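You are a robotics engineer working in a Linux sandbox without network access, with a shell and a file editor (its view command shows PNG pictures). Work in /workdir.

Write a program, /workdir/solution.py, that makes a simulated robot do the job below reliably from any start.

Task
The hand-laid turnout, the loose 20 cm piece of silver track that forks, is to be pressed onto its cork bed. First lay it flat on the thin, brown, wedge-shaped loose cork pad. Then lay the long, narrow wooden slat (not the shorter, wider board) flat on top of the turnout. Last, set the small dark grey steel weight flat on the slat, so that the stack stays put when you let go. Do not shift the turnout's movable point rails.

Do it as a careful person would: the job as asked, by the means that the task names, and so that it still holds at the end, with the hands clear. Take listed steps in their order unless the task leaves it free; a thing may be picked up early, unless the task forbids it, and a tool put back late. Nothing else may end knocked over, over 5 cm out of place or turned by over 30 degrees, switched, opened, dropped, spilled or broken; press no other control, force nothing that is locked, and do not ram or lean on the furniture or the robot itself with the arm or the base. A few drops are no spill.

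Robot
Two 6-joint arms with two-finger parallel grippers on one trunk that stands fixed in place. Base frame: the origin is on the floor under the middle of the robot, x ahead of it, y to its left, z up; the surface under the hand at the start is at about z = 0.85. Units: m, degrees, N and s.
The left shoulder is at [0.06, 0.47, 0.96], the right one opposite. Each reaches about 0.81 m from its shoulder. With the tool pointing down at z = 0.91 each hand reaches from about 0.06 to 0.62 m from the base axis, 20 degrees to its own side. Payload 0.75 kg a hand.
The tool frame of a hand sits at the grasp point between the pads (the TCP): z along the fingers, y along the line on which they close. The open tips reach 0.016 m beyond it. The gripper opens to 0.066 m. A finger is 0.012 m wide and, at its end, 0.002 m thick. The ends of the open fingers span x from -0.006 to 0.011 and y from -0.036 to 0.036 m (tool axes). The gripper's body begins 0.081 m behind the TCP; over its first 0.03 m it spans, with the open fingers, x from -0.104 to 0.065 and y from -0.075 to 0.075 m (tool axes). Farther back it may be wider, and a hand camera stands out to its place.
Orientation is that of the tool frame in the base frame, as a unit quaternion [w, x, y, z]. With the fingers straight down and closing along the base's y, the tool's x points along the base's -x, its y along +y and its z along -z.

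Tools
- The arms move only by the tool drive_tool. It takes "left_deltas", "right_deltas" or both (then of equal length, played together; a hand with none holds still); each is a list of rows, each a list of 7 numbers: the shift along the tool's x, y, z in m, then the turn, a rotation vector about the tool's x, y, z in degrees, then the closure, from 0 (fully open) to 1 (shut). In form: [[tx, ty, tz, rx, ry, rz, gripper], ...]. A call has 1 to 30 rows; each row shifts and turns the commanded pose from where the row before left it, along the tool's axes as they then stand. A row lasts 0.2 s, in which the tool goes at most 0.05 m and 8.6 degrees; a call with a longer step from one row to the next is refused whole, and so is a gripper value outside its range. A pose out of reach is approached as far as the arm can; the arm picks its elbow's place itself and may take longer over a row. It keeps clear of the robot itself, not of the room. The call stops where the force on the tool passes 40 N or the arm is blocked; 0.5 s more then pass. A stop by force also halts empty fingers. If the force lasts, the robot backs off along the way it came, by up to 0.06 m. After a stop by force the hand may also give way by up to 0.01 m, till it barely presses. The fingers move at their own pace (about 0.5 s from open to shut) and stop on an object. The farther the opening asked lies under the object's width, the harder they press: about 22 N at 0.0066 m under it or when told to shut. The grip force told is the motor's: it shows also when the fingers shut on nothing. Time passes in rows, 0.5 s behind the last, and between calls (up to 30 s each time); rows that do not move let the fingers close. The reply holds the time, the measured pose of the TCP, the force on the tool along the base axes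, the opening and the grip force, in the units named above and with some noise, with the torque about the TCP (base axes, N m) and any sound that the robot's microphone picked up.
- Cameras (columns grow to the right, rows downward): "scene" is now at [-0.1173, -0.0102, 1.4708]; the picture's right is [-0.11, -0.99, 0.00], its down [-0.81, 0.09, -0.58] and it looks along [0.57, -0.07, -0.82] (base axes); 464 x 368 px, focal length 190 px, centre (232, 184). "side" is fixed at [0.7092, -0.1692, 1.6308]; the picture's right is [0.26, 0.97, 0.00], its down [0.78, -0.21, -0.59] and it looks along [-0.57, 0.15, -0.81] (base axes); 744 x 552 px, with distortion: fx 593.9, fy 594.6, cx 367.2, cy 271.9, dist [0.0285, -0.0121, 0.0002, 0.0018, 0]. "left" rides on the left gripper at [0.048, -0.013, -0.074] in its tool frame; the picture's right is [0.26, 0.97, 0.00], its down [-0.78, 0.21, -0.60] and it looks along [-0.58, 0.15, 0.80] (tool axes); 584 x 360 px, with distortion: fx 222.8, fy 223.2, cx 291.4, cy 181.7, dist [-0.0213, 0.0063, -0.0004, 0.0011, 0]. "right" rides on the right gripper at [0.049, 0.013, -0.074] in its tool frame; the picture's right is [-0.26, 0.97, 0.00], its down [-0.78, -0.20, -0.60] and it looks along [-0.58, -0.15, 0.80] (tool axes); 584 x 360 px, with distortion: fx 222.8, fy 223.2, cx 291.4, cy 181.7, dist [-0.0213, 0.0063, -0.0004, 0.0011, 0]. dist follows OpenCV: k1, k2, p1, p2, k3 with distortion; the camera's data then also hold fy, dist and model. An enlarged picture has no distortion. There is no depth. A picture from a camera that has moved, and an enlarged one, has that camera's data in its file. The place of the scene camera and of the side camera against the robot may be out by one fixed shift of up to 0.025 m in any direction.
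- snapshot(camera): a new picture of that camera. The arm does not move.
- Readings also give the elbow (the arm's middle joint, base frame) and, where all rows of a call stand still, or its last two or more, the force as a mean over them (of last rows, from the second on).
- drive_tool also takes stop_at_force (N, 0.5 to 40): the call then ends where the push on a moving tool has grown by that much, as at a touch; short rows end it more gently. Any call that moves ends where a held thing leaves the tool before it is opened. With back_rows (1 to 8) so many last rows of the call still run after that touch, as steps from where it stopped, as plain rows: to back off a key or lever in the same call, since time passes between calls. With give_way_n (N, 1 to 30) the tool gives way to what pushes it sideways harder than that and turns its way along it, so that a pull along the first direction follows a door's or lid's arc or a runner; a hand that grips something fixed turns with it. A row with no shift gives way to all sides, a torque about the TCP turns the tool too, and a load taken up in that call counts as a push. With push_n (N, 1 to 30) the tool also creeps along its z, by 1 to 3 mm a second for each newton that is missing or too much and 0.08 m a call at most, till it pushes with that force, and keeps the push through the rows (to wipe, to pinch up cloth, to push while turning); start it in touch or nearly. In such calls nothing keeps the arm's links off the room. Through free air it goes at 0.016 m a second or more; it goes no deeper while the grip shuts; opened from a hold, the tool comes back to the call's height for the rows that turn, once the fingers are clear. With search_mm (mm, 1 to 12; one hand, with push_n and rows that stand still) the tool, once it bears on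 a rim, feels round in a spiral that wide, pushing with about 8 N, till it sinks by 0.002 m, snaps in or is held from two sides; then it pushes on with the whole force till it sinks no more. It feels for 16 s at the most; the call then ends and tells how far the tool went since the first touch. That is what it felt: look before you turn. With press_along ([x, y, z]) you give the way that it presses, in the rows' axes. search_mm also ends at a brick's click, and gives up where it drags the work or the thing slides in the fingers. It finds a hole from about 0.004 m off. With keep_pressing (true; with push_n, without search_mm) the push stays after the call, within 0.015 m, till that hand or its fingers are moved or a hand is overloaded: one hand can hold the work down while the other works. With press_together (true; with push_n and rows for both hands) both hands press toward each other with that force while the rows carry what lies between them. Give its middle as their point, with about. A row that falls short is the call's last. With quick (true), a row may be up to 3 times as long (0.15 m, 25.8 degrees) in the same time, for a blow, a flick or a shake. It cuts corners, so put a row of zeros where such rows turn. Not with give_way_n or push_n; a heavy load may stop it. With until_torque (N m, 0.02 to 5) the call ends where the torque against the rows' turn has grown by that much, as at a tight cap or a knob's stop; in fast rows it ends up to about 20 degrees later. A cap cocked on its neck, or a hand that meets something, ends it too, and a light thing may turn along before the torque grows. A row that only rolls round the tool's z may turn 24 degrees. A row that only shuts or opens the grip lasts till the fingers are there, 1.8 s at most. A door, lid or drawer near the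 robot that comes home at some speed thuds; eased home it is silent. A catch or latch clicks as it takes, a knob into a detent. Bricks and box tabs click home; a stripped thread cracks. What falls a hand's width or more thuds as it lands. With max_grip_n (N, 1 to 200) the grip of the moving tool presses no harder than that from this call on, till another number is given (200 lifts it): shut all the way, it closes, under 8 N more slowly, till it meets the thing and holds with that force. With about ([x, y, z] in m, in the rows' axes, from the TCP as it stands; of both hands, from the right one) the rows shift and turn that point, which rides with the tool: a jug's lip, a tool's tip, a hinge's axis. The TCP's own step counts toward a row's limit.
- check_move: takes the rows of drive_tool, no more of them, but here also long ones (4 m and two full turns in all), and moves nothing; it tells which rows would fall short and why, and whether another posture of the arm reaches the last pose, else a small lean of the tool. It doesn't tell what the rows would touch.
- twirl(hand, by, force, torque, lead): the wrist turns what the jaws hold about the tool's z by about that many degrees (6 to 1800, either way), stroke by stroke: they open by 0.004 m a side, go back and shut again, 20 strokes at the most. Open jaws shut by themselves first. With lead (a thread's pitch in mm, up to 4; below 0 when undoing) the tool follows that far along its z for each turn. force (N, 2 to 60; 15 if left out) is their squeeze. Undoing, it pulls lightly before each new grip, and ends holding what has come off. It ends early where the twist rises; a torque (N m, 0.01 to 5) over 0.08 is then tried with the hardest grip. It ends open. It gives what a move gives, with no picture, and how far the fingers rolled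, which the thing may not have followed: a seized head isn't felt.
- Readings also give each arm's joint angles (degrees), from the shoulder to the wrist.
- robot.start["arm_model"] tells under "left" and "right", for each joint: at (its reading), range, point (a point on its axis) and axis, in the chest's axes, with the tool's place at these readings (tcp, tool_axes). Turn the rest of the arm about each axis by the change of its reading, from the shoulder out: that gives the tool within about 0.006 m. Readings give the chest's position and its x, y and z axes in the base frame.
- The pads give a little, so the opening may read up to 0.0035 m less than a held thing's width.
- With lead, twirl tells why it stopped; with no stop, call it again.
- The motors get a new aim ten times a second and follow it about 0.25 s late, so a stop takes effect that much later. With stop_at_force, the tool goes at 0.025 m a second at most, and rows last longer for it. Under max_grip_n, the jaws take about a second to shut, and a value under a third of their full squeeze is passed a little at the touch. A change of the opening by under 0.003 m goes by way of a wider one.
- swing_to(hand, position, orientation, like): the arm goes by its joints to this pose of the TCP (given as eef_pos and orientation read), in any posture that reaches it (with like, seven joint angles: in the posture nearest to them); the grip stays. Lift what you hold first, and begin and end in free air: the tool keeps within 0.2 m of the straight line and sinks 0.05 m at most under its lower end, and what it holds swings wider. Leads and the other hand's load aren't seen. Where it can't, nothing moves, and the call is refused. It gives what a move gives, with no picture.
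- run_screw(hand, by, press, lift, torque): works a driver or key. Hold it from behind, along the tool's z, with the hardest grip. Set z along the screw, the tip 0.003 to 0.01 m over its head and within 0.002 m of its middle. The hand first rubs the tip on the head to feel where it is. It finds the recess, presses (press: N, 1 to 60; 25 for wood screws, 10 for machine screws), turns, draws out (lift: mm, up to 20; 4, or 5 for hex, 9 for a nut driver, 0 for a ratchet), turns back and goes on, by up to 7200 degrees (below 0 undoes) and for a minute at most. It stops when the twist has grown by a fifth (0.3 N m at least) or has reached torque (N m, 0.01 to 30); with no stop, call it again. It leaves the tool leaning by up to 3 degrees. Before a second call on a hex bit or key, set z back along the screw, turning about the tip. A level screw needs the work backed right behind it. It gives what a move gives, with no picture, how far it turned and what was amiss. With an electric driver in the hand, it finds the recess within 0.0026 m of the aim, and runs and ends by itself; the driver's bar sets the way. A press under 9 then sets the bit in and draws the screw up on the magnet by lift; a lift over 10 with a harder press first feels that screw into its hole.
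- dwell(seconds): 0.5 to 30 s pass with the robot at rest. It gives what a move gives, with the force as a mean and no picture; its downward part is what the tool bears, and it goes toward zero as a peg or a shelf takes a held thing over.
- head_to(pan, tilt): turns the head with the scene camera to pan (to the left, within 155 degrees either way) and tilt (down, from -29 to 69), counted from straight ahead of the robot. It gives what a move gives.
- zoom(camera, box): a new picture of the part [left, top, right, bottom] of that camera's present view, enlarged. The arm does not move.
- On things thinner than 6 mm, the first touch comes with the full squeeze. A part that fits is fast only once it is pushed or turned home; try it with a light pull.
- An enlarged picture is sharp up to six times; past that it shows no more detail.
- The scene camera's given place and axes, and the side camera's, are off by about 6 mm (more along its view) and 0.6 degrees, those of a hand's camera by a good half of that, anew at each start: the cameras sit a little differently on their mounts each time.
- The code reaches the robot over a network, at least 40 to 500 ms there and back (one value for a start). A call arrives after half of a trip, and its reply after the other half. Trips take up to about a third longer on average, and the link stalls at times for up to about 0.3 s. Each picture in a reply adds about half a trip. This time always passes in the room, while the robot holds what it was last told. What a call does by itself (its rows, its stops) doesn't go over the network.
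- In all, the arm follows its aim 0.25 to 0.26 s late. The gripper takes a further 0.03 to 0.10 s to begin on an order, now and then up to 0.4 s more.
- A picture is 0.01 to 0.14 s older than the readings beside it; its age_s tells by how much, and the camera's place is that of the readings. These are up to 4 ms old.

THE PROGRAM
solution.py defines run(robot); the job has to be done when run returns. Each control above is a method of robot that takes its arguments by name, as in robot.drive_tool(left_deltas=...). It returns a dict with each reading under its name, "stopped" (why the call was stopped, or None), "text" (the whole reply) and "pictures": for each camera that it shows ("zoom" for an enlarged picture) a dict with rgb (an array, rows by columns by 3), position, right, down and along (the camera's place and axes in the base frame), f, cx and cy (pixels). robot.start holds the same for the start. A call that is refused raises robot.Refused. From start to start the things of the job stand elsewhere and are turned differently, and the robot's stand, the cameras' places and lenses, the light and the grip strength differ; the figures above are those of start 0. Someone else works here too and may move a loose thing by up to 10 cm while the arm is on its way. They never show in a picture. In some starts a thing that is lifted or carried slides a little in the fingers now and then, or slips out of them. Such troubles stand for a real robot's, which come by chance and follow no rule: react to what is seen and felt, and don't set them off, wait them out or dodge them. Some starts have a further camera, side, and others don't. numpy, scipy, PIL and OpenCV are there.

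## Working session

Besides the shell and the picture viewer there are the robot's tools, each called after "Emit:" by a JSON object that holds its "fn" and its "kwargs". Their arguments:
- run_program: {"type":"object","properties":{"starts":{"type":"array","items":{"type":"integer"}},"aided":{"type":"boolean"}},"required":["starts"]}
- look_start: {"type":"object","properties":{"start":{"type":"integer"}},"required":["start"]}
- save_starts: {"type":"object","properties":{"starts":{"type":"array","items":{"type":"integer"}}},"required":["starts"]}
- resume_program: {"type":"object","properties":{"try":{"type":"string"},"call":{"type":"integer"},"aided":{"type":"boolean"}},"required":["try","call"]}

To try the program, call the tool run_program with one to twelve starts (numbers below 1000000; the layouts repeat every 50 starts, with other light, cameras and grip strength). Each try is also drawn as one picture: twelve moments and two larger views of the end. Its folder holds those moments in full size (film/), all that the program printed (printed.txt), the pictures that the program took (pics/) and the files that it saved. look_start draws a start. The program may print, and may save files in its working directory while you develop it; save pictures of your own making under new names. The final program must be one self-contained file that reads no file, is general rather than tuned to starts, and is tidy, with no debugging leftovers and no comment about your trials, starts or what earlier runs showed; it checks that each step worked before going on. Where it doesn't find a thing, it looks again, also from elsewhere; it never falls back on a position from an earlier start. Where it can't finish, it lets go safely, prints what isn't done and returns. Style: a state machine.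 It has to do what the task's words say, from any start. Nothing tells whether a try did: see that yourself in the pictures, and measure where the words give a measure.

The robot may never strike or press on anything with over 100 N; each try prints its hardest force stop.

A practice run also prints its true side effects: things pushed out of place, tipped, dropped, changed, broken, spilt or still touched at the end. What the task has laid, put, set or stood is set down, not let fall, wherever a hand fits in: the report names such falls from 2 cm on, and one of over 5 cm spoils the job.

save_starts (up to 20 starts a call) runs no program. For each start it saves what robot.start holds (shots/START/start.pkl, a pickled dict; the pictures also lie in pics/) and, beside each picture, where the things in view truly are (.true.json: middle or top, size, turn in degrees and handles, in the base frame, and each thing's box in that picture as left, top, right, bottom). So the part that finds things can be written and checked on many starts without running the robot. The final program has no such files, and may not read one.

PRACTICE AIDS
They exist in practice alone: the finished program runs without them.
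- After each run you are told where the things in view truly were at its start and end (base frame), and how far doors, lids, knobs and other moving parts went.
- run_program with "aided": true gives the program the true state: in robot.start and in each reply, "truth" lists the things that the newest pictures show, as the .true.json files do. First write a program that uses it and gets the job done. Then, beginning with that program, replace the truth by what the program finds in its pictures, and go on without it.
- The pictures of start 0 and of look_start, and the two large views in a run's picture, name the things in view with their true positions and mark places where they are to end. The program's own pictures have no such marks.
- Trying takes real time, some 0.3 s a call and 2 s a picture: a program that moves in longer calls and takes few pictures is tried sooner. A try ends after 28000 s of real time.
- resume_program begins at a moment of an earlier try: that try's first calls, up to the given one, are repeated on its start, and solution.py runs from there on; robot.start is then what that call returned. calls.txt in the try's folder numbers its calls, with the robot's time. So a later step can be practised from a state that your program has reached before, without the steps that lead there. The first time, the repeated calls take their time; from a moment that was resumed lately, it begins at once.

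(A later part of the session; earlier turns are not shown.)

View /workdir/v/a.png

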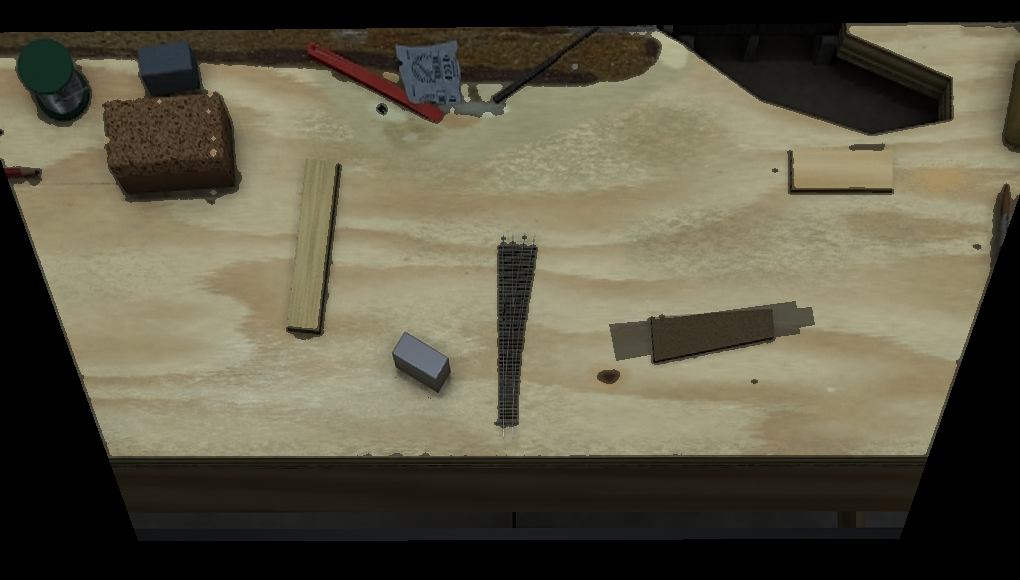

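Emit:
{"fn": "run_program", "kwargs": {"starts": [0,2,5,6], "aided": true}}

```text
start 0: the program ran to its end; ended at 147 s after 105 calls; force stops 0; side effects: none; picture: runs/007_start0/film.png
truly, at the start (base frame, m): hand-laid turnout middle [0.309, -0.06, 0.851], turned -90.0 degrees; cork turnout pad middle [0.403, -0.261, 0.851], turned -115.0 degrees; wooden slat middle [0.411, 0.111, 0.852], turned -118.0 degrees; steel gluing weight middle [0.227, 0.066, 0.86], turned -136.0 degrees; point blades middle [0.276, -0.052, 0.852], turned to 0.0 degrees (shut 0.0, open 1.0); sanding block middle [0.485, 0.275, 0.865], turned -86.0 degrees; tie stub middle [0.535, 0.074, 0.851], turned -40.0 degrees; glue spreader middle [0.56, 0.08, 0.852], turned -90.0 degrees; scrap of sandpaper middle [0.57, 0.026, 0.852]; track cleaning block middle [0.565, 0.28, 0.859], turned -82.0 degrees; needle file middle [0.579, -0.089, 0.851], turned -55.0 degrees; basswood tie board middle [0.472, -0.38, 0.851], turned -90.0 degrees; spool of solder middle [0.548, 0.38, 0.866], turned -90.0 degrees; nippers handle middle [0.674, 0.12, 0.857], turned to -0.0 degrees (shut 0.0, open 56.0); yellow foam shim middle [0.671, -0.041, 0.851], turned -90.0 degrees; offcut of ties middle [0.515, 0.46, 0.851], turned -75.0 degrees
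truly, at the end (base frame, m): hand-laid turnout middle [0.387, -0.273, 0.854], turned 160.0 degrees; cork turnout pad middle [0.403, -0.261, 0.851], turned -115.0 degrees; wooden slat middle [0.391, -0.261, 0.858], turned -113.0 degrees; steel gluing weight middle [0.227, 0.066, 0.86], turned -136.0 degrees; point blades middle [0.406, -0.245, 0.855], turned to 0.0 degrees (shut 0.0, open 1.0); art brush middle [0.34, -0.535, 0.855], turned -2.0 degrees; tie stain jar lid middle [0.34, -0.61, 0.895], turned -90.0 degrees; basswood tie board middle [0.472, -0.38, 0.851], turned -90.0 degrees; sanding block middle [0.485, 0.275, 0.865], turned -86.0 degrees; pencil middle [0.465, 0.5, 0.854], turned -87.0 degrees; throw bar middle [0.427, -0.197, 0.854], slid to 0.0 (shut 0.0, open 0.002); tie stain jar middle [0.34, -0.61, 0.874], turned -90.0 degrees; spool of solder middle [0.548, 0.38, 0.866], turned -90.0 degrees; teaspoon middle [0.24, -0.65, 0.857], turned -85.0 degrees; track cleaning block middle [0.565, 0.28, 0.859], turned -82.0 degrees; tumbler middle [0.44, -0.65, 0.896], turned -90.0 degrees
truly, parts that move: point blades turns from 0 (shut) to 1 (open) degrees: 0 at the start, 0 to 0 on the way, 0 at the end; nippers handle turns from 0 (shut) to 56 (open) degrees: -0 at the start, -0 to -0 on the way, -0 at the end; throw bar slides from 0 (shut) to 2 (open) mm: 0 at the start, 0 to 0 on the way, 0 at the end
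approach: the turnout is not where it was
carry: right arm: stopped in row 6 (right hand): the held thing left the tool; the commanded pose is now the measured one
decide: not found: slat
decide: not found: slat
decide: not found: slat

start 2: the program ran to its end; ended at 260 s after 188 calls; force stops 0; side effects: none; picture: runs/007_start2/film.png
truly, at the start (base frame, m): hand-laid turnout middle [0.359, -0.06, 0.851], turned -90.0 degrees; cork turnout pad middle [0.307, -0.247, 0.851], turned -102.0 degrees; wooden slat middle [0.454, 0.108, 0.852], turned -75.0 degrees; steel gluing weight middle [0.369, 0.104, 0.86], turned 73.0 degrees; point blades middle [0.326, -0.052, 0.852], turned to 0.0 degrees (shut 0.0, open 1.0); throw bar middle [0.273, -0.048, 0.851], slid to 0.0 (shut 0.0, open 0.002); basswood tie board middle [0.522, -0.38, 0.851], turned -90.0 degrees; sanding block middle [0.535, 0.275, 0.865], turned -86.0 degrees; dried glue flake middle [0.626, -0.116, 0.85], turned -90.0 degrees; tie stub middle [0.585, 0.074, 0.851], turned -40.0 degrees; needle file middle [0.629, -0.088, 0.851], turned -55.0 degrees; glue spreader middle [0.61, 0.08, 0.852], turned -90.0 degrees; scrap of sandpaper middle [0.62, 0.026, 0.852]; art brush middle [0.39, -0.535, 0.855], turned -2.0 degrees; track cleaning block middle [0.615, 0.28, 0.859], turned -82.0 degrees; black plastic chip middle [0.727, -0.098, 0.851], turned -90.0 degrees
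truly, at the end (base frame, m): hand-laid turnout middle [0.296, -0.258, 0.854], turned 174.0 degrees; cork turnout pad middle [0.309, -0.242, 0.851], turned -102.0 degrees; wooden slat middle [0.305, -0.256, 0.858], turned -99.0 degrees; steel gluing weight middle [0.305, -0.248, 0.87], turned 81.0 degrees; point blades middle [0.308, -0.226, 0.855], turned to 0.7 degrees (shut 0.0, open 1.0); throw bar middle [0.317, -0.175, 0.854], slid to 0.0011 (shut 0.0, open 0.002); art brush middle [0.39, -0.535, 0.855], turned -2.0 degrees; tie stain jar lid middle [0.39, -0.61, 0.895], turned -90.0 degrees; tie stain jar middle [0.39, -0.61, 0.874], turned -90.0 degrees; basswood tie board middle [0.522, -0.38, 0.851], turned -90.0 degrees; sanding block middle [0.535, 0.275, 0.865], turned -86.0 degrees; pencil middle [0.515, 0.5, 0.854], turned -87.0 degrees; teaspoon middle [0.29, -0.65, 0.857], turned -85.0 degrees; offcut of ties middle [0.565, 0.46, 0.851], turned -75.0 degrees; spool of solder middle [0.598, 0.38, 0.866], turned -90.0 degrees; tumbler middle [0.49, -0.65, 0.896], turned -90.0 degrees
truly, parts that move: point blades turns from 0 (shut) to 1 (open) degrees: 0 at the start, 0 to 0.7 on the way, 0.7 at the end; throw bar slides from 0 (shut) to 2 (open) mm: 0 at the start, 0 to 1.1 on the way, 1.1 at the end; nippers handle turns from 0 (shut) to 56 (open) degrees: -0 at the start, -0 to -0 on the way, -0 at the end
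carry: left arm: stopped in row 2 (left hand): the held thing left the tool; the commanded pose is now the measured one
carry: right arm: stopped in row 11 (right hand): the held thing left the tool; the commanded pose is now the measured one
Done: turnout on the pad, slat on the turnout, weight on the slat.

start 5: the program ran to its end; ended at 218 s after 140 calls; force stops 0; side effects: track rubber was pushed out of place; picture: runs/007_start5/film.png
truly, at the start (base frame, m): hand-laid turnout middle [0.359, -0.06, 0.851], turned -90.0 degrees; cork turnout pad middle [0.366, -0.191, 0.851], turned -11.0 degrees; wooden slat middle [0.395, 0.201, 0.852], turned 123.0 degrees; steel gluing weight middle [0.288, 0.06, 0.86], turned 4.0 degrees; point blades middle [0.326, -0.052, 0.852], turned to 0.0 degrees (shut 0.0, open 1.0); sanding block middle [0.535, 0.275, 0.865], turned -86.0 degrees; tie stub middle [0.585, 0.074, 0.851], turned -40.0 degrees; glue spreader middle [0.61, 0.08, 0.852], turned -90.0 degrees; track cleaning block middle [0.615, 0.28, 0.859], turned -82.0 degrees; scrap of sandpaper middle [0.62, 0.026, 0.852]; basswood tie board middle [0.522, -0.38, 0.851], turned -90.0 degrees; needle file middle [0.629, -0.088, 0.851], turned -55.0 degrees; spool of solder middle [0.598, 0.38, 0.866], turned -90.0 degrees; offcut of ties middle [0.565, 0.46, 0.851], turned -75.0 degrees; nippers handle middle [0.724, 0.12, 0.857], turned to -0.0 degrees (shut 0.0, open 56.0); pencil middle [0.515, 0.5, 0.854], turned -87.0 degrees
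truly, at the end (base frame, m): hand-laid turnout middle [0.378, -0.204, 0.854], turned -93.0 degrees; cork turnout pad middle [0.366, -0.191, 0.851], turned -11.0 degrees; wooden slat middle [0.372, -0.196, 0.858], turned -7.0 degrees; steel gluing weight middle [0.288, 0.06, 0.86], turned 4.0 degrees; point blades middle [0.345, -0.194, 0.855], turned to 1.3 degrees (shut 0.0, open 1.0); art brush middle [0.39, -0.535, 0.855], turned -2.0 degrees; tie stain jar lid middle [0.39, -0.61, 0.895], turned -90.0 degrees; tie stain jar middle [0.39, -0.61, 0.874], turned -90.0 degrees; basswood tie board middle [0.522, -0.38, 0.851], turned -90.0 degrees; pencil middle [0.515, 0.5, 0.854], turned -87.0 degrees; sanding block middle [0.545, 0.273, 0.865], turned -86.0 degrees; teaspoon middle [0.29, -0.65, 0.857], turned -85.0 degrees; offcut of ties middle [0.565, 0.46, 0.851], turned -75.0 degrees; spool of solder middle [0.598, 0.38, 0.866], turned -90.0 degrees; offcut of ties middle [0.58, 0.495, 0.851], turned -35.0 degrees; tumbler middle [0.49, -0.65, 0.896], turned -90.0 degrees
truly, parts that move: point blades turns from 0 (shut) to 1 (open) degrees: 0 at the start, 0 to 1.3 on the way, 1.3 at the end; nippers handle turns from 0 (shut) to 56 (open) degrees: -0 at the start, -0 to -0 on the way, -0 at the end; throw bar slides from 0 (shut) to 2 (open) mm: 0 at the start, 0 to 2 on the way, 2 at the end
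decide: no hand can bring the turnout to its place
approach: the turnout is not where it was
approach: the turnout is not where it was
decide: not found: turnout
decide: not found: turnout

start 6: the program ran to its end; ended at 156 s after 108 calls; force stops 0; side effects: turnout is still touched; cork pad is still touched; picture: runs/007_start6/film.png
truly, at the start (base frame, m): hand-laid turnout middle [0.359, -0.01, 0.851], turned -90.0 degrees; cork turnout pad middle [0.359, -0.203, 0.851], turned 94.0 degrees; wooden slat middle [0.447, 0.192, 0.852], turned -7.0 degrees; steel gluing weight middle [0.327, 0.084, 0.86], turned -121.0 degrees; point blades middle [0.326, -0.002, 0.852], turned to 0.0 degrees (shut 0.0, open 1.0); throw bar middle [0.273, 0.001, 0.851], slid to 0.0 (shut 0.0, open 0.002); tie stub middle [0.585, 0.124, 0.851], turned -40.0 degrees; glue spreader middle [0.61, 0.13, 0.852], turned -90.0 degrees; sanding block middle [0.535, 0.325, 0.865], turned -86.0 degrees; basswood tie board middle [0.522, -0.33, 0.851], turned -90.0 degrees; scrap of sandpaper middle [0.62, 0.076, 0.852]; needle file middle [0.629, -0.039, 0.851], turned -55.0 degrees; track cleaning block middle [0.615, 0.33, 0.859], turned -82.0 degrees; art brush middle [0.39, -0.485, 0.855], turned -2.0 degrees; nippers handle middle [0.724, 0.17, 0.857], turned to -0.0 degrees (shut 0.0, open 56.0); yellow foam shim middle [0.721, 0.009, 0.851], turned -90.0 degrees
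truly, at the end (base frame, m): hand-laid turnout middle [0.355, -0.181, 0.86], turned 87.0 degrees; cork turnout pad middle [0.367, -0.2, 0.851], turned 90.0 degrees; wooden slat middle [0.398, 0.108, 0.852], turned -17.0 degrees; steel gluing weight middle [0.327, 0.084, 0.86], turned -121.0 degrees; point blades middle [0.36, -0.214, 0.865], turned to -0.0 degrees (shut 0.0, open 1.0); throw bar middle [0.365, -0.266, 0.862], slid to -0.0 (shut 0.0, open 0.002); basswood tie board middle [0.522, -0.33, 0.851], turned -90.0 degrees; dried glue flake middle [0.626, -0.066, 0.85], turned -90.0 degrees; needle file middle [0.629, -0.039, 0.851], turned -55.0 degrees; art brush middle [0.39, -0.485, 0.855], turned -2.0 degrees; scrap of sandpaper middle [0.62, 0.076, 0.852]; sanding block middle [0.535, 0.325, 0.865], turned -86.0 degrees; tie stub middle [0.585, 0.124, 0.851], turned -40.0 degrees; tie stain jar middle [0.39, -0.56, 0.874], turned -90.0 degrees; tie stain jar lid middle [0.39, -0.56, 0.895], turned -90.0 degrees; glue spreader middle [0.61, 0.13, 0.852], turned -90.0 degrees
truly, parts that move: point blades turns from 0 (shut) to 1 (open) degrees: 0 at the start, 0 to 0.8 on the way, -0 at the end; throw bar slides from 0 (shut) to 2 (open) mm: 0 at the start, 0 to 1.2 on the way, -0 at the end; nippers handle turns from 0 (shut) to 56 (open) degrees: -0 at the start, -0 to -0 on the way, -0 at the end
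grasp: the turnout is not properly between the fingers
grasp: right arm: stopped in row 1 (right hand): the held thing left the tool; the commanded pose is now the measured one
approach: the turnout is not where it was
carry: left arm: stopped in row 9 (left hand): the held thing left the tool; the commanded pose is now the measured one
grasp: the turnout is not properly between the fingers
```

```bash
cd /workdir; cat runs/007_start5/trace.txt | cut -c1-170
```

```text
  0   0.0 prepare
  6   4.5 calibrated [True, True] [0.06 0.29 0.  ] 1.01
  6   4.5 decide
  6   4.5    searched weight (array([284.03,  62.2 , 850.  ]), np.float64(4.3)) 0.91
  6   4.5    searched slat (array([391.07, 206.48, 850.  ]), np.float64(124.0)) 0.72
  6   4.5    searched turnout (array([357.19, -50.59, 850.  ]), np.float64(-2.6)) 0.84
  6   4.5    searched cork pad (array([ 364.3 , -193.61,  850.  ]), np.float64(-6.6)) 0.85
  6   4.5 PLAN turnout right offset 0.01 flip 0 pitch 0 seat [ 0.36 -0.19  0.85] -7 cost 0.2
  6   4.5 approach
  8  20.8    look [-1.22  0.23 -1.42] [ 0.07  0.05 -0.08] False
  8  20.8    confirm turnout [1.05 0.05 0.  ] -0.0 score 0.86 share 0.79
 10  24.2    look [-0.61 -0.87 -0.1 ] [-0.1   0.    0.11] False
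 10  24.2    confirm turnout [-0.55  0.2   0.  ] -0.1 score 0.87 share 0.74
 10  24.2    settle [-1.57  1.07 -0.92] [ 0.12 -0.03  0.49]
 11  26.2    settle [-0.47  0.66  0.48] [ 0.12 -0.03  0.04]
 11  26.2 grasp
 12  27.5    down 2.0 [-0.33 -0.05  4.21] [-0.01 -0.32  0.17] [ 4.7  4.  14. ]
 13  28.8    down 0.5 [-0.31 -0.04  4.22] [ 0.11 -0.21  0.17] [-1.7 -1.8 11.7]
 14  29.9    opening 21.2 [ 1.12 -2.24  4.02]
 15  29.9    look [-0.07 -0.12  0.14] [-0.    0.01 -0.05] False
 15  29.9    load [ 1.05 -0.98  0.  ] 2.1 score 0.79 share 0.44 open 21.2
 17  32.6    look [0.12 0.4  0.28] [ 0.08 -0.03 -0.06] False
 17  32.6    load [3.83 1.43 0.  ] -1.7 score 0.69 share 0.49 open 21.1
 17  32.6 carry
 19  36.0    look [-0.39 -2.74 -0.38] [ 0.04 -0.07 -0.1 ] False
 19  36.0    load [0.   0.08 0.  ] -0.1 score 0.68 share 0.49 open 21.1
 19  36.0    confirm cork pad [-0.4  -0.75  0.  ] 0.2 score 0.89 share 0.49
 21  39.0    look [-0.05  0.84 -0.56] [-0.09  0.   -0.  ] False
 21  39.0    load [3.6 0.  0. ] -0.6 score 0.72 share 0.37 open 21.1
 21  39.0    settle [-3.35 -1.16 -2.18] [-0.02  0.06  0.74]
 22  41.2    settle [ 0.25 -0.06  1.84] [ 0.21 -0.16 -0.04]
 22  41.2 set_down
 23  42.3    down 2.0 [-0.24 -0.37  2.28] [ 0.   -0.2   0.15] [13.2 12.3 -1.6]
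 24  43.5    down 0.5 [0.26 0.01 2.5 ] [ 0.11 -0.31 -0.31] [-10.8  -9.7   2. ]
 25  43.5    look [ 0.38 -0.02 -0.03] [0.11 0.01 0.1 ] False
 25  43.5    load [0.22 0.   0.  ] 0.0 score 0.73 share 0.38 open 21.1
 25  43.5    landed [0.98 0.05 2.46] [ 0.22 -0.3  -0.17]
 25  43.5 let_go
 28  49.2 survey
 30  49.2 decide
 30  49.2    known weight [0. 0. 0.] 0.0 score 0.91 share 1.00
 30  49.2    known slat [-0.18 -0.18  0.  ] 0.0 score 0.71 share 1.00
 30  49.2    known turnout [ 3.49 -2.03  0.  ] 1.6 score 0.72 share 1.00
 30  49.2    known cork pad [-0.02 -0.15  0.  ] -0.4 score 0.76 share 0.45
 30  49.2 PLAN slat left offset 0.0 flip 180 pitch 0 spot [0.35 0.   0.85] 60 cost 8.9
 30  49.2 approach
 32  56.2    look [ 2.59 -4.74  0.03] [-0.07 -0.24  0.06] False
 32  56.2    confirm slat [-1.3   2.05  0.  ] -2.0 score 0.45 share 0.79
 34  59.8    look [-0.13  0.95 -0.87] [-0.07  0.1   0.06] False
 34  59.8    confirm slat [-1.25  1.4   0.  ] -0.8 score 0.48 share 0.81
 34  59.8    settle [ 2.41 -2.25  2.81] [-0.45 -0.24 -0.19]
 35  62.0    settle [-0.5  -0.34  0.12] [-0.04 -0.21 -0.09]
 35  62.0 grasp
 36  63.3    down 2.0 [-0.71 -0.35  3.3 ] [-0.37  0.18 -0.16] [ 2.8 -1.7  6.8]
 37  64.4    down 0.5 [ 0.18 -0.14  1.68] [-0.17  0.07 -0.16] [ 1.5 -1.7  6.4]
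 38  65.5    down -1.0 [-0.23 -0.12 -0.62] [-0.17  0.06 -0.16] [ 3.2 -2.3  4.6]
 39  66.6    down -2.5 [-0.04 -0.11 -3.14] [-0.07  0.01 -0.15] [ 1.4 -0.5  5.3]
 40  67.8    down -4.0 [-0.04 -0.01 -3.43] [-0.07  0.01 -0.15] [0.2 0.1 7.8]
 41  68.9    down -5.5 [ 0.16 -0.   -3.54] [-0.07  0.01 -0.05] [-3.3  3.8  9.3]
 42  70.5    opening 31.0 [ 0.05  0.09 -3.54]
 43  70.5    look [-0.25 -0.41  0.14] [ 0.09 -0.1   0.04] False
 43  70.5    load [-2.18  2.77  0.  ] -0.9 score 0.52 share 0.62 open 31.0
 45  73.0    look [ 0.12 -0.11  0.07] [-0.06 -0.02 -0.12] False
 45  73.0    load [-0.38 -0.45  0.  ] 0.7 score 0.75 share 0.66 open 31.0
 45  73.0 carry
 47  77.4    look [ 3.54 -2.9   0.11] [ 0.26 -0.03  0.04] False
 47  77.4    load [-0.08  0.6   0.  ] 0.0 score 0.63 share 0.63 open 31.0
 47  77.4    settle [-1.86  2.05  0.03] [-0.48 -0.09  0.39]
 48  79.5    settle [ 1.13 -0.59 -0.27] [ 0.14 -0.27 -0.03]
 49  80.6    settle [ 1.04 -0.81  1.18] [-0.27 -0.23 -0.02]
 50  81.7    settle [-0.29  0.8  -2.18] [ 0.33  0.1  -0.02]
 51  82.8 set_down
 52  84.1    down 2.0 [-0.14  0.76  0.22] [0.33 0.13 0.18] [  5.9 -11.2  10.1]
 53  85.2    down 0.5 [0.04 0.95 0.34] [ 0.13  0.02 -0.23] [ 4.1 -5.2 -5.2]
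 54  86.4    down -1.0 [0.06 0.86 0.25] [ 0.03 -0.03  0.03] [0.  0.1 9.8]
 55  87.5    down -2.5 [0.49 0.37 0.47] [-0.23 -0.05  0.29] [-10.5  17.    5.7]
 56  87.5    look [-0.14 -0.08 -0.21] [-0.08 -0.04  0.05] False
 56  87.5    load [-0.08 -0.37  0.  ] 0.0 score 0.67 share 0.64 open 30.9
 56  87.5    landed [ 0.66 -0.05  0.26] [-0.31 -0.09  0.33]
 56  87.5 let_go
 59  93.7 survey
 61  93.7 decide
 61  93.7    known weight [0. 0. 0.] 0.0 score 0.91 share 1.00
 61  93.7    known slat [1.38 0.71 0.  ] 0.0 score 0.80 share 1.00
 61  93.7    known turnout [ 2.98 -0.37  0.  ] -0.1 score 0.76 share 1.00
 61  93.7    known cork pad [-0.07 -0.14  0.  ] -0.5 score 0.74 share 0.45
 61  93.7 PLAN slat right offset 0.0 flip 0 pitch 0 seat [ 0.37 -0.2   0.86] -5 cost 0.3
 61  93.7 approach
 63 101.8    look [-1.82  1.33  0.54] [-0.08 -0.2   0.08] False
 63 101.8    confirm slat [1.05 1.55 0.  ] -0.9 score 0.60 share 0.83
 65 105.6    look [-0.23  0.25 -0.47] [ 0.16  0.06 -0.  ] False
 65 105.6    confirm slat [1.45 0.9  0.  ] -0.3 score 0.59 share 0.75
 65 105.6    settle [1.57 1.27 3.75] [ 0.36 -0.56 -0.39]
 66 107.7    settle [-1.04 -1.49 -4.28] [-0.69  0.52  0.43]
 67 108.8    settle [0.09 0.68 0.96] [ 0.26  0.05 -0.24]
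 67 108.8 grasp
 68 110.1    down 2.0 [ 0.15 -0.68  4.14] [-0.27 -0.04 -0.28] [10.1 17.3 16.4]
 69 111.4    down 0.5 [ 0.15 -0.68  4.15] [-0.21 -0.14 -0.28] [-5.3 -7.5 10.7]
 70 113.1    opening 31.2 [ 1.36 -0.98  4.17]
 71 113.1    look [-0.24 -0.21 -0.07] [-0.03  0.06 -0.09] False
 71 113.1    load [ 3.   -1.05 -0.  ] -1.7 score 0.58 share 0.63 open 31.2
 73 115.8    look [0.11 0.3  0.47] [ 0.01 -0.   -0.02] False
 73 115.8    load [-0.15 -0.9  -0.  ] 0.6 score 0.72 share 0.64 open 31.2
 73 115.8 carry
 75 119.9    look [-0.05 -1.   -0.05] [ 0.02  0.05 -0.04] False
 75 119.9    load [ 0.22 -0.3  -0.  ] 0.3 score 0.80 share 0.65 open 31.2
 75 119.9    confirm turnout [ 0.5  -1.35  0.  ] -0.6 score 0.77 share 0.30
 77 122.8    look [ 0.05  0.34 -0.39] [-0.1  -0.03  0.08] False
 77 122.8    load [-0.68 -0.3   0.  ] 1.0 score 0.49 share 0.54 open 31.2
 77 122.8    settle [ 0.57  1.03 -0.85] [ 0.29 -0.38 -0.74]
 78 125.0    settle [0.57 0.28 0.62] [ 0.2  -0.05 -0.27]
 78 125.0 set_down
 79 126.1    down 2.0 [-0.42 -0.43  0.83] [ 0.14 -0.09  0.02] [2.2 2.5 6.8]
 80 127.3    down 0.5 [-0.51 -0.54  0.53] [ 0.13 -0.09 -0.1 ] [-2.2 -2.   2.9]
 81 128.4    down -1.0 [-0.51 -0.34 -0.37] [ 0.13 -0.09 -0.1 ] [2.4 2.7 6.4]
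 82 129.5    down -2.5 [-0.1   0.04 -1.25] [ 0.24 -0.21 -0.11] [-4.  -3.5  7.6]
 83 130.6    down -4.0 [ 0.7   0.53 -1.62] [ 0.35 -0.44 -0.11] [ 2.1  3.1 10.4]
 84 130.6    look [0.13 0.25 0.13] [ 0.12 -0.03 -0.03] False
 84 130.6    load [1.5  3.37 0.  ] -2.5 score 0.31 share 0.58 open 31.2
 84 130.6    landed [ 0.99  0.94 -1.5 ] [ 0.47 -0.47 -0.15]
 84 130.6 let_go
 87 136.3 survey
 89 136.3 decide
 89 136.3    known weight [0. 0. 0.] 0.0 score 0.91 share 1.00
 89 136.3    known slat [-0.48  4.47  0.  ] 2.1 score 0.33 share 1.00
 89 136.3    searched slat (array([296.4 , 380.05, 850.  ]), np.float64(89.7)) 0.39
 89 136.3    known turnout [-3.7  -2.52  0.  ] -2.6 score 0.06 share 1.00
 89 136.3    searched turnout (array([626.65, 230.48, 850.  ]), np.float64(93.1)) 0.40
 89 136.3    known cork pad [1.14 0.32 0.  ] -0.0 score 0.59 share 1.00
 89 136.3 TROUBLE no hand can bring the turnout to its place
 89 136.3 recover
 89 136.3 survey
 91 136.3 decide
 91 136.3    known weight [0. 0. 0.] 0.0 score 0.91 share 1.00
 91 136.3    known slat [0.1 0.5 0. ] 0.0 score 0.50 share 0.77
 91 136.3    known turnout [0.15 0.01 0.  ] 0.0 score 0.40 share 1.00
 91 136.3    searched turnout (array([500.87, 313.07, 850.  ]), np.float64(91.3)) 0.40
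 91 136.3    known cork pad [ 0.5  -0.01  0.  ] 0.0 score 0.59 share 1.00
 91 136.3 PLAN turnout left offset 0.01 flip 180 pitch 0 spot [ 0.33 -0.01  0.85] 60 cost 9.2
 91 136.3 approach
 93 145.8    look [ 1.5  -0.24  0.91] [-0.26  0.02 -0.08] False
 93 145.8    confirm turnout [ 0.  -3.9  0. ] 0.0 score 0.33 share 0.83
 95 149.2    look [-0.14 -0.16  0.07] [ 0.13 -0.08  0.1 ] False
 95 149.2    confirm turnout [0.45 5.2  0.  ] 1.6 score 0.23 share 0.71
 95 149.2 TROUBLE the turnout is not where it was
 95 149.2 recover
 95 149.2 let_go
 98 155.4 survey
100 155.4 decide
100 155.4    known weight [0. 0. 0.] 0.0 score 0.91 share 1.00
100 155.4    known slat [ 0.1 -0.   0. ] 0.0 score 0.51 share 0.77
100 155.4    known turnout [ 3.63 -1.22  0.  ] 1.4 score 0.41 share 1.00
100 155.4    known cork pad [-0.3   0.03  0.  ] 0.0 score 0.59 share 1.00
100 155.4 PLAN turnout left offset 0.01 flip 180 pitch 0 spot [ 0.33 -0.01  0.85] 60 cost 9.1
100 155.4 approach
102 160.8    look [ 0.43  0.34 -0.1 ] [-0.15 -0.02 -0.07] False
102 160.8    confirm turnout [ 0.45 -4.6   0.  ] -1.1 score 0.32 share 0.82
104 164.3    look [-0.47 -0.09  0.2 ] [0.21 0.   0.02] False
104 164.3    confirm turnout [-1.35  3.2   0.  ] 0.4 score 0.16 share 0.80
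104 164.3 TROUBLE the turnout is not where it was
104 164.3 recover
104 164.3 let_go
107 170.7 survey
109 170.7 decide
109 170.7    known weight [0. 0. 0.] 0.0 score 0.91 share 1.00
109 170.7    known slat [ 0.1 -0.   0. ] 0.0 score 0.50 share 0.77
109 170.7    known turnout [ 5.35 -1.99  0.  ] 0.2 score 0.39 share 1.00
109 170.7    searched turnout (array([624.99, 229.47, 850.  ]), np.float64(96.6)) 0.45
109 170.7    known cork pad [ 0.2  -0.02  0.  ] -0.0 score 0.59 share 1.00
109 170.7 PLAN turnout left offset 0.025 flip 180 pitch 24 spot [ 0.33 -0.03  0.85] 60 cost 31.5
109 170.7 approach
111 177.8    look [ 1.59 -2.07  1.39] [-0.25  0.05  0.  ] False
111 177.8    confirm turnout [ 2.15 -3.3   0.  ] -1.7 score 0.42 share 0.80
113 181.2    registration failed
113 181.2    confirm turnout [ 4.  -1.8  0. ] 1.0 score 0.34 share 0.75
113 181.2    settle [ 0.58 -0.28  6.32] [-0.04 -0.59 -0.16]
114 182.8    settle [0.64 0.23 0.16] [ 0.21  0.01 -0.13]
114 182.8 grasp
115 184.2    down 2.0 [4.04 0.55 3.97] [ 0.17 -1.    0.09] [ 2.5 -0.1  2.9]
116 185.5    down 0.5 [-2.21  0.62  0.78] [-0.06  0.7  -0.44] [18.5 -4.2 -4.9]
117 186.6    down -1.0 [1.51 1.42 0.83] [ 0.25 -0.43  0.06] [32.3 -6.8 -0.9]
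118 187.8    opening 27.7 [1.11 1.3  1.12]
119 187.8    registration failed
119 187.8    load [ 4.87 -1.43  0.  ] -1.6 score 0.40 share 0.79 open 27.7
121 190.0    registration failed
121 190.0    load [2.18 6.   0.  ] -0.4 score 0.14 share 0.71 open 27.7
121 190.0 carry
123 195.9    look [-1.53 -0.33 -1.85] [ 0.12  0.01 -0.11] False
123 195.9    load [ 1.87  4.88 -0.  ] 0.1 score 0.07 share 0.69 open 27.7
123 195.9    settle [ 2.68 -1.44  3.12] [-0.14 -0.08  0.26]
124 198.3    settle [-1.55 -0.35  0.7 ] [ 0.09 -0.12 -0.01]
125 199.5    settle [ 0.42 -0.86  2.01] [-0.02 -0.08 -0.38]
126 200.6    settle [ 1.36 -0.42  0.23] [-0.18 -0.15 -0.08]
127 201.8 set_down
128 203.1    down 2.0 [0.66 0.28 1.4 ] [-0.08 -0.17 -0.09] [ 3.1 -3.9  4.9]
129 204.2    down 0.5 [-0.99  1.48 -0.96] [ 0.47  0.28 -0.13] [-12.1  15.6   0.4]
130 205.3    down -1.0 [-0.66  0.89 -0.85] [ 0.33  0.07 -0.07] [-2.3  3.8  3.5]
131 206.4    down -2.5 [-0.24  0.19 -0.82] [0.07 0.07 0.01] [-1.9  2.2  6.2]
132 207.8    down -4.0 [-0.12 -0.09 -1.03] [ 0.05 -0.07  0.14] [2.2 0.5 8.5]
133 207.8    look [-0.3  -0.34  0.17] [ 0.   -0.04 -0.01] False
133 207.8    load [-1.73  6.07  0.  ] 3.9 score 0.10 share 0.68 open 27.6
133 207.8    landed [-0.33 -0.45 -0.9 ] [ 0.05 -0.11  0.13]
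133 207.8 let_go
136 214.2 survey
138 214.2 decide
138 214.2    known weight [0. 0. 0.] 0.0 score 0.91 share 1.00
138 214.2    known slat [-0.4 -0.5  0. ] 0.0 score 0.50 share 0.77
138 214.2    known turnout [-6.15 -0.16  0.  ] 2.2 score 0.21 share 1.00
138 214.2    searched turnout None 0.38
138 214.2    known cork pad [ 0.04 -0.06  0.  ] 0.0 score 0.58 share 1.00
138 214.2 TROUBLE not found: turnout
138 214.2 recover
138 214.2 survey
140 214.2 decide
140 214.2    known weight [0. 0. 0.] 0.0 score 0.91 share 1.00
140 214.2    known slat [ 0.1 -0.   0. ] 0.0 score 0.50 share 0.77
140 214.2    searched turnout None 0.38
140 214.2    known cork pad [0.01 0.05 0.  ] 0.0 score 0.59 share 1.00
140 214.2 TROUBLE not found: turnout
```

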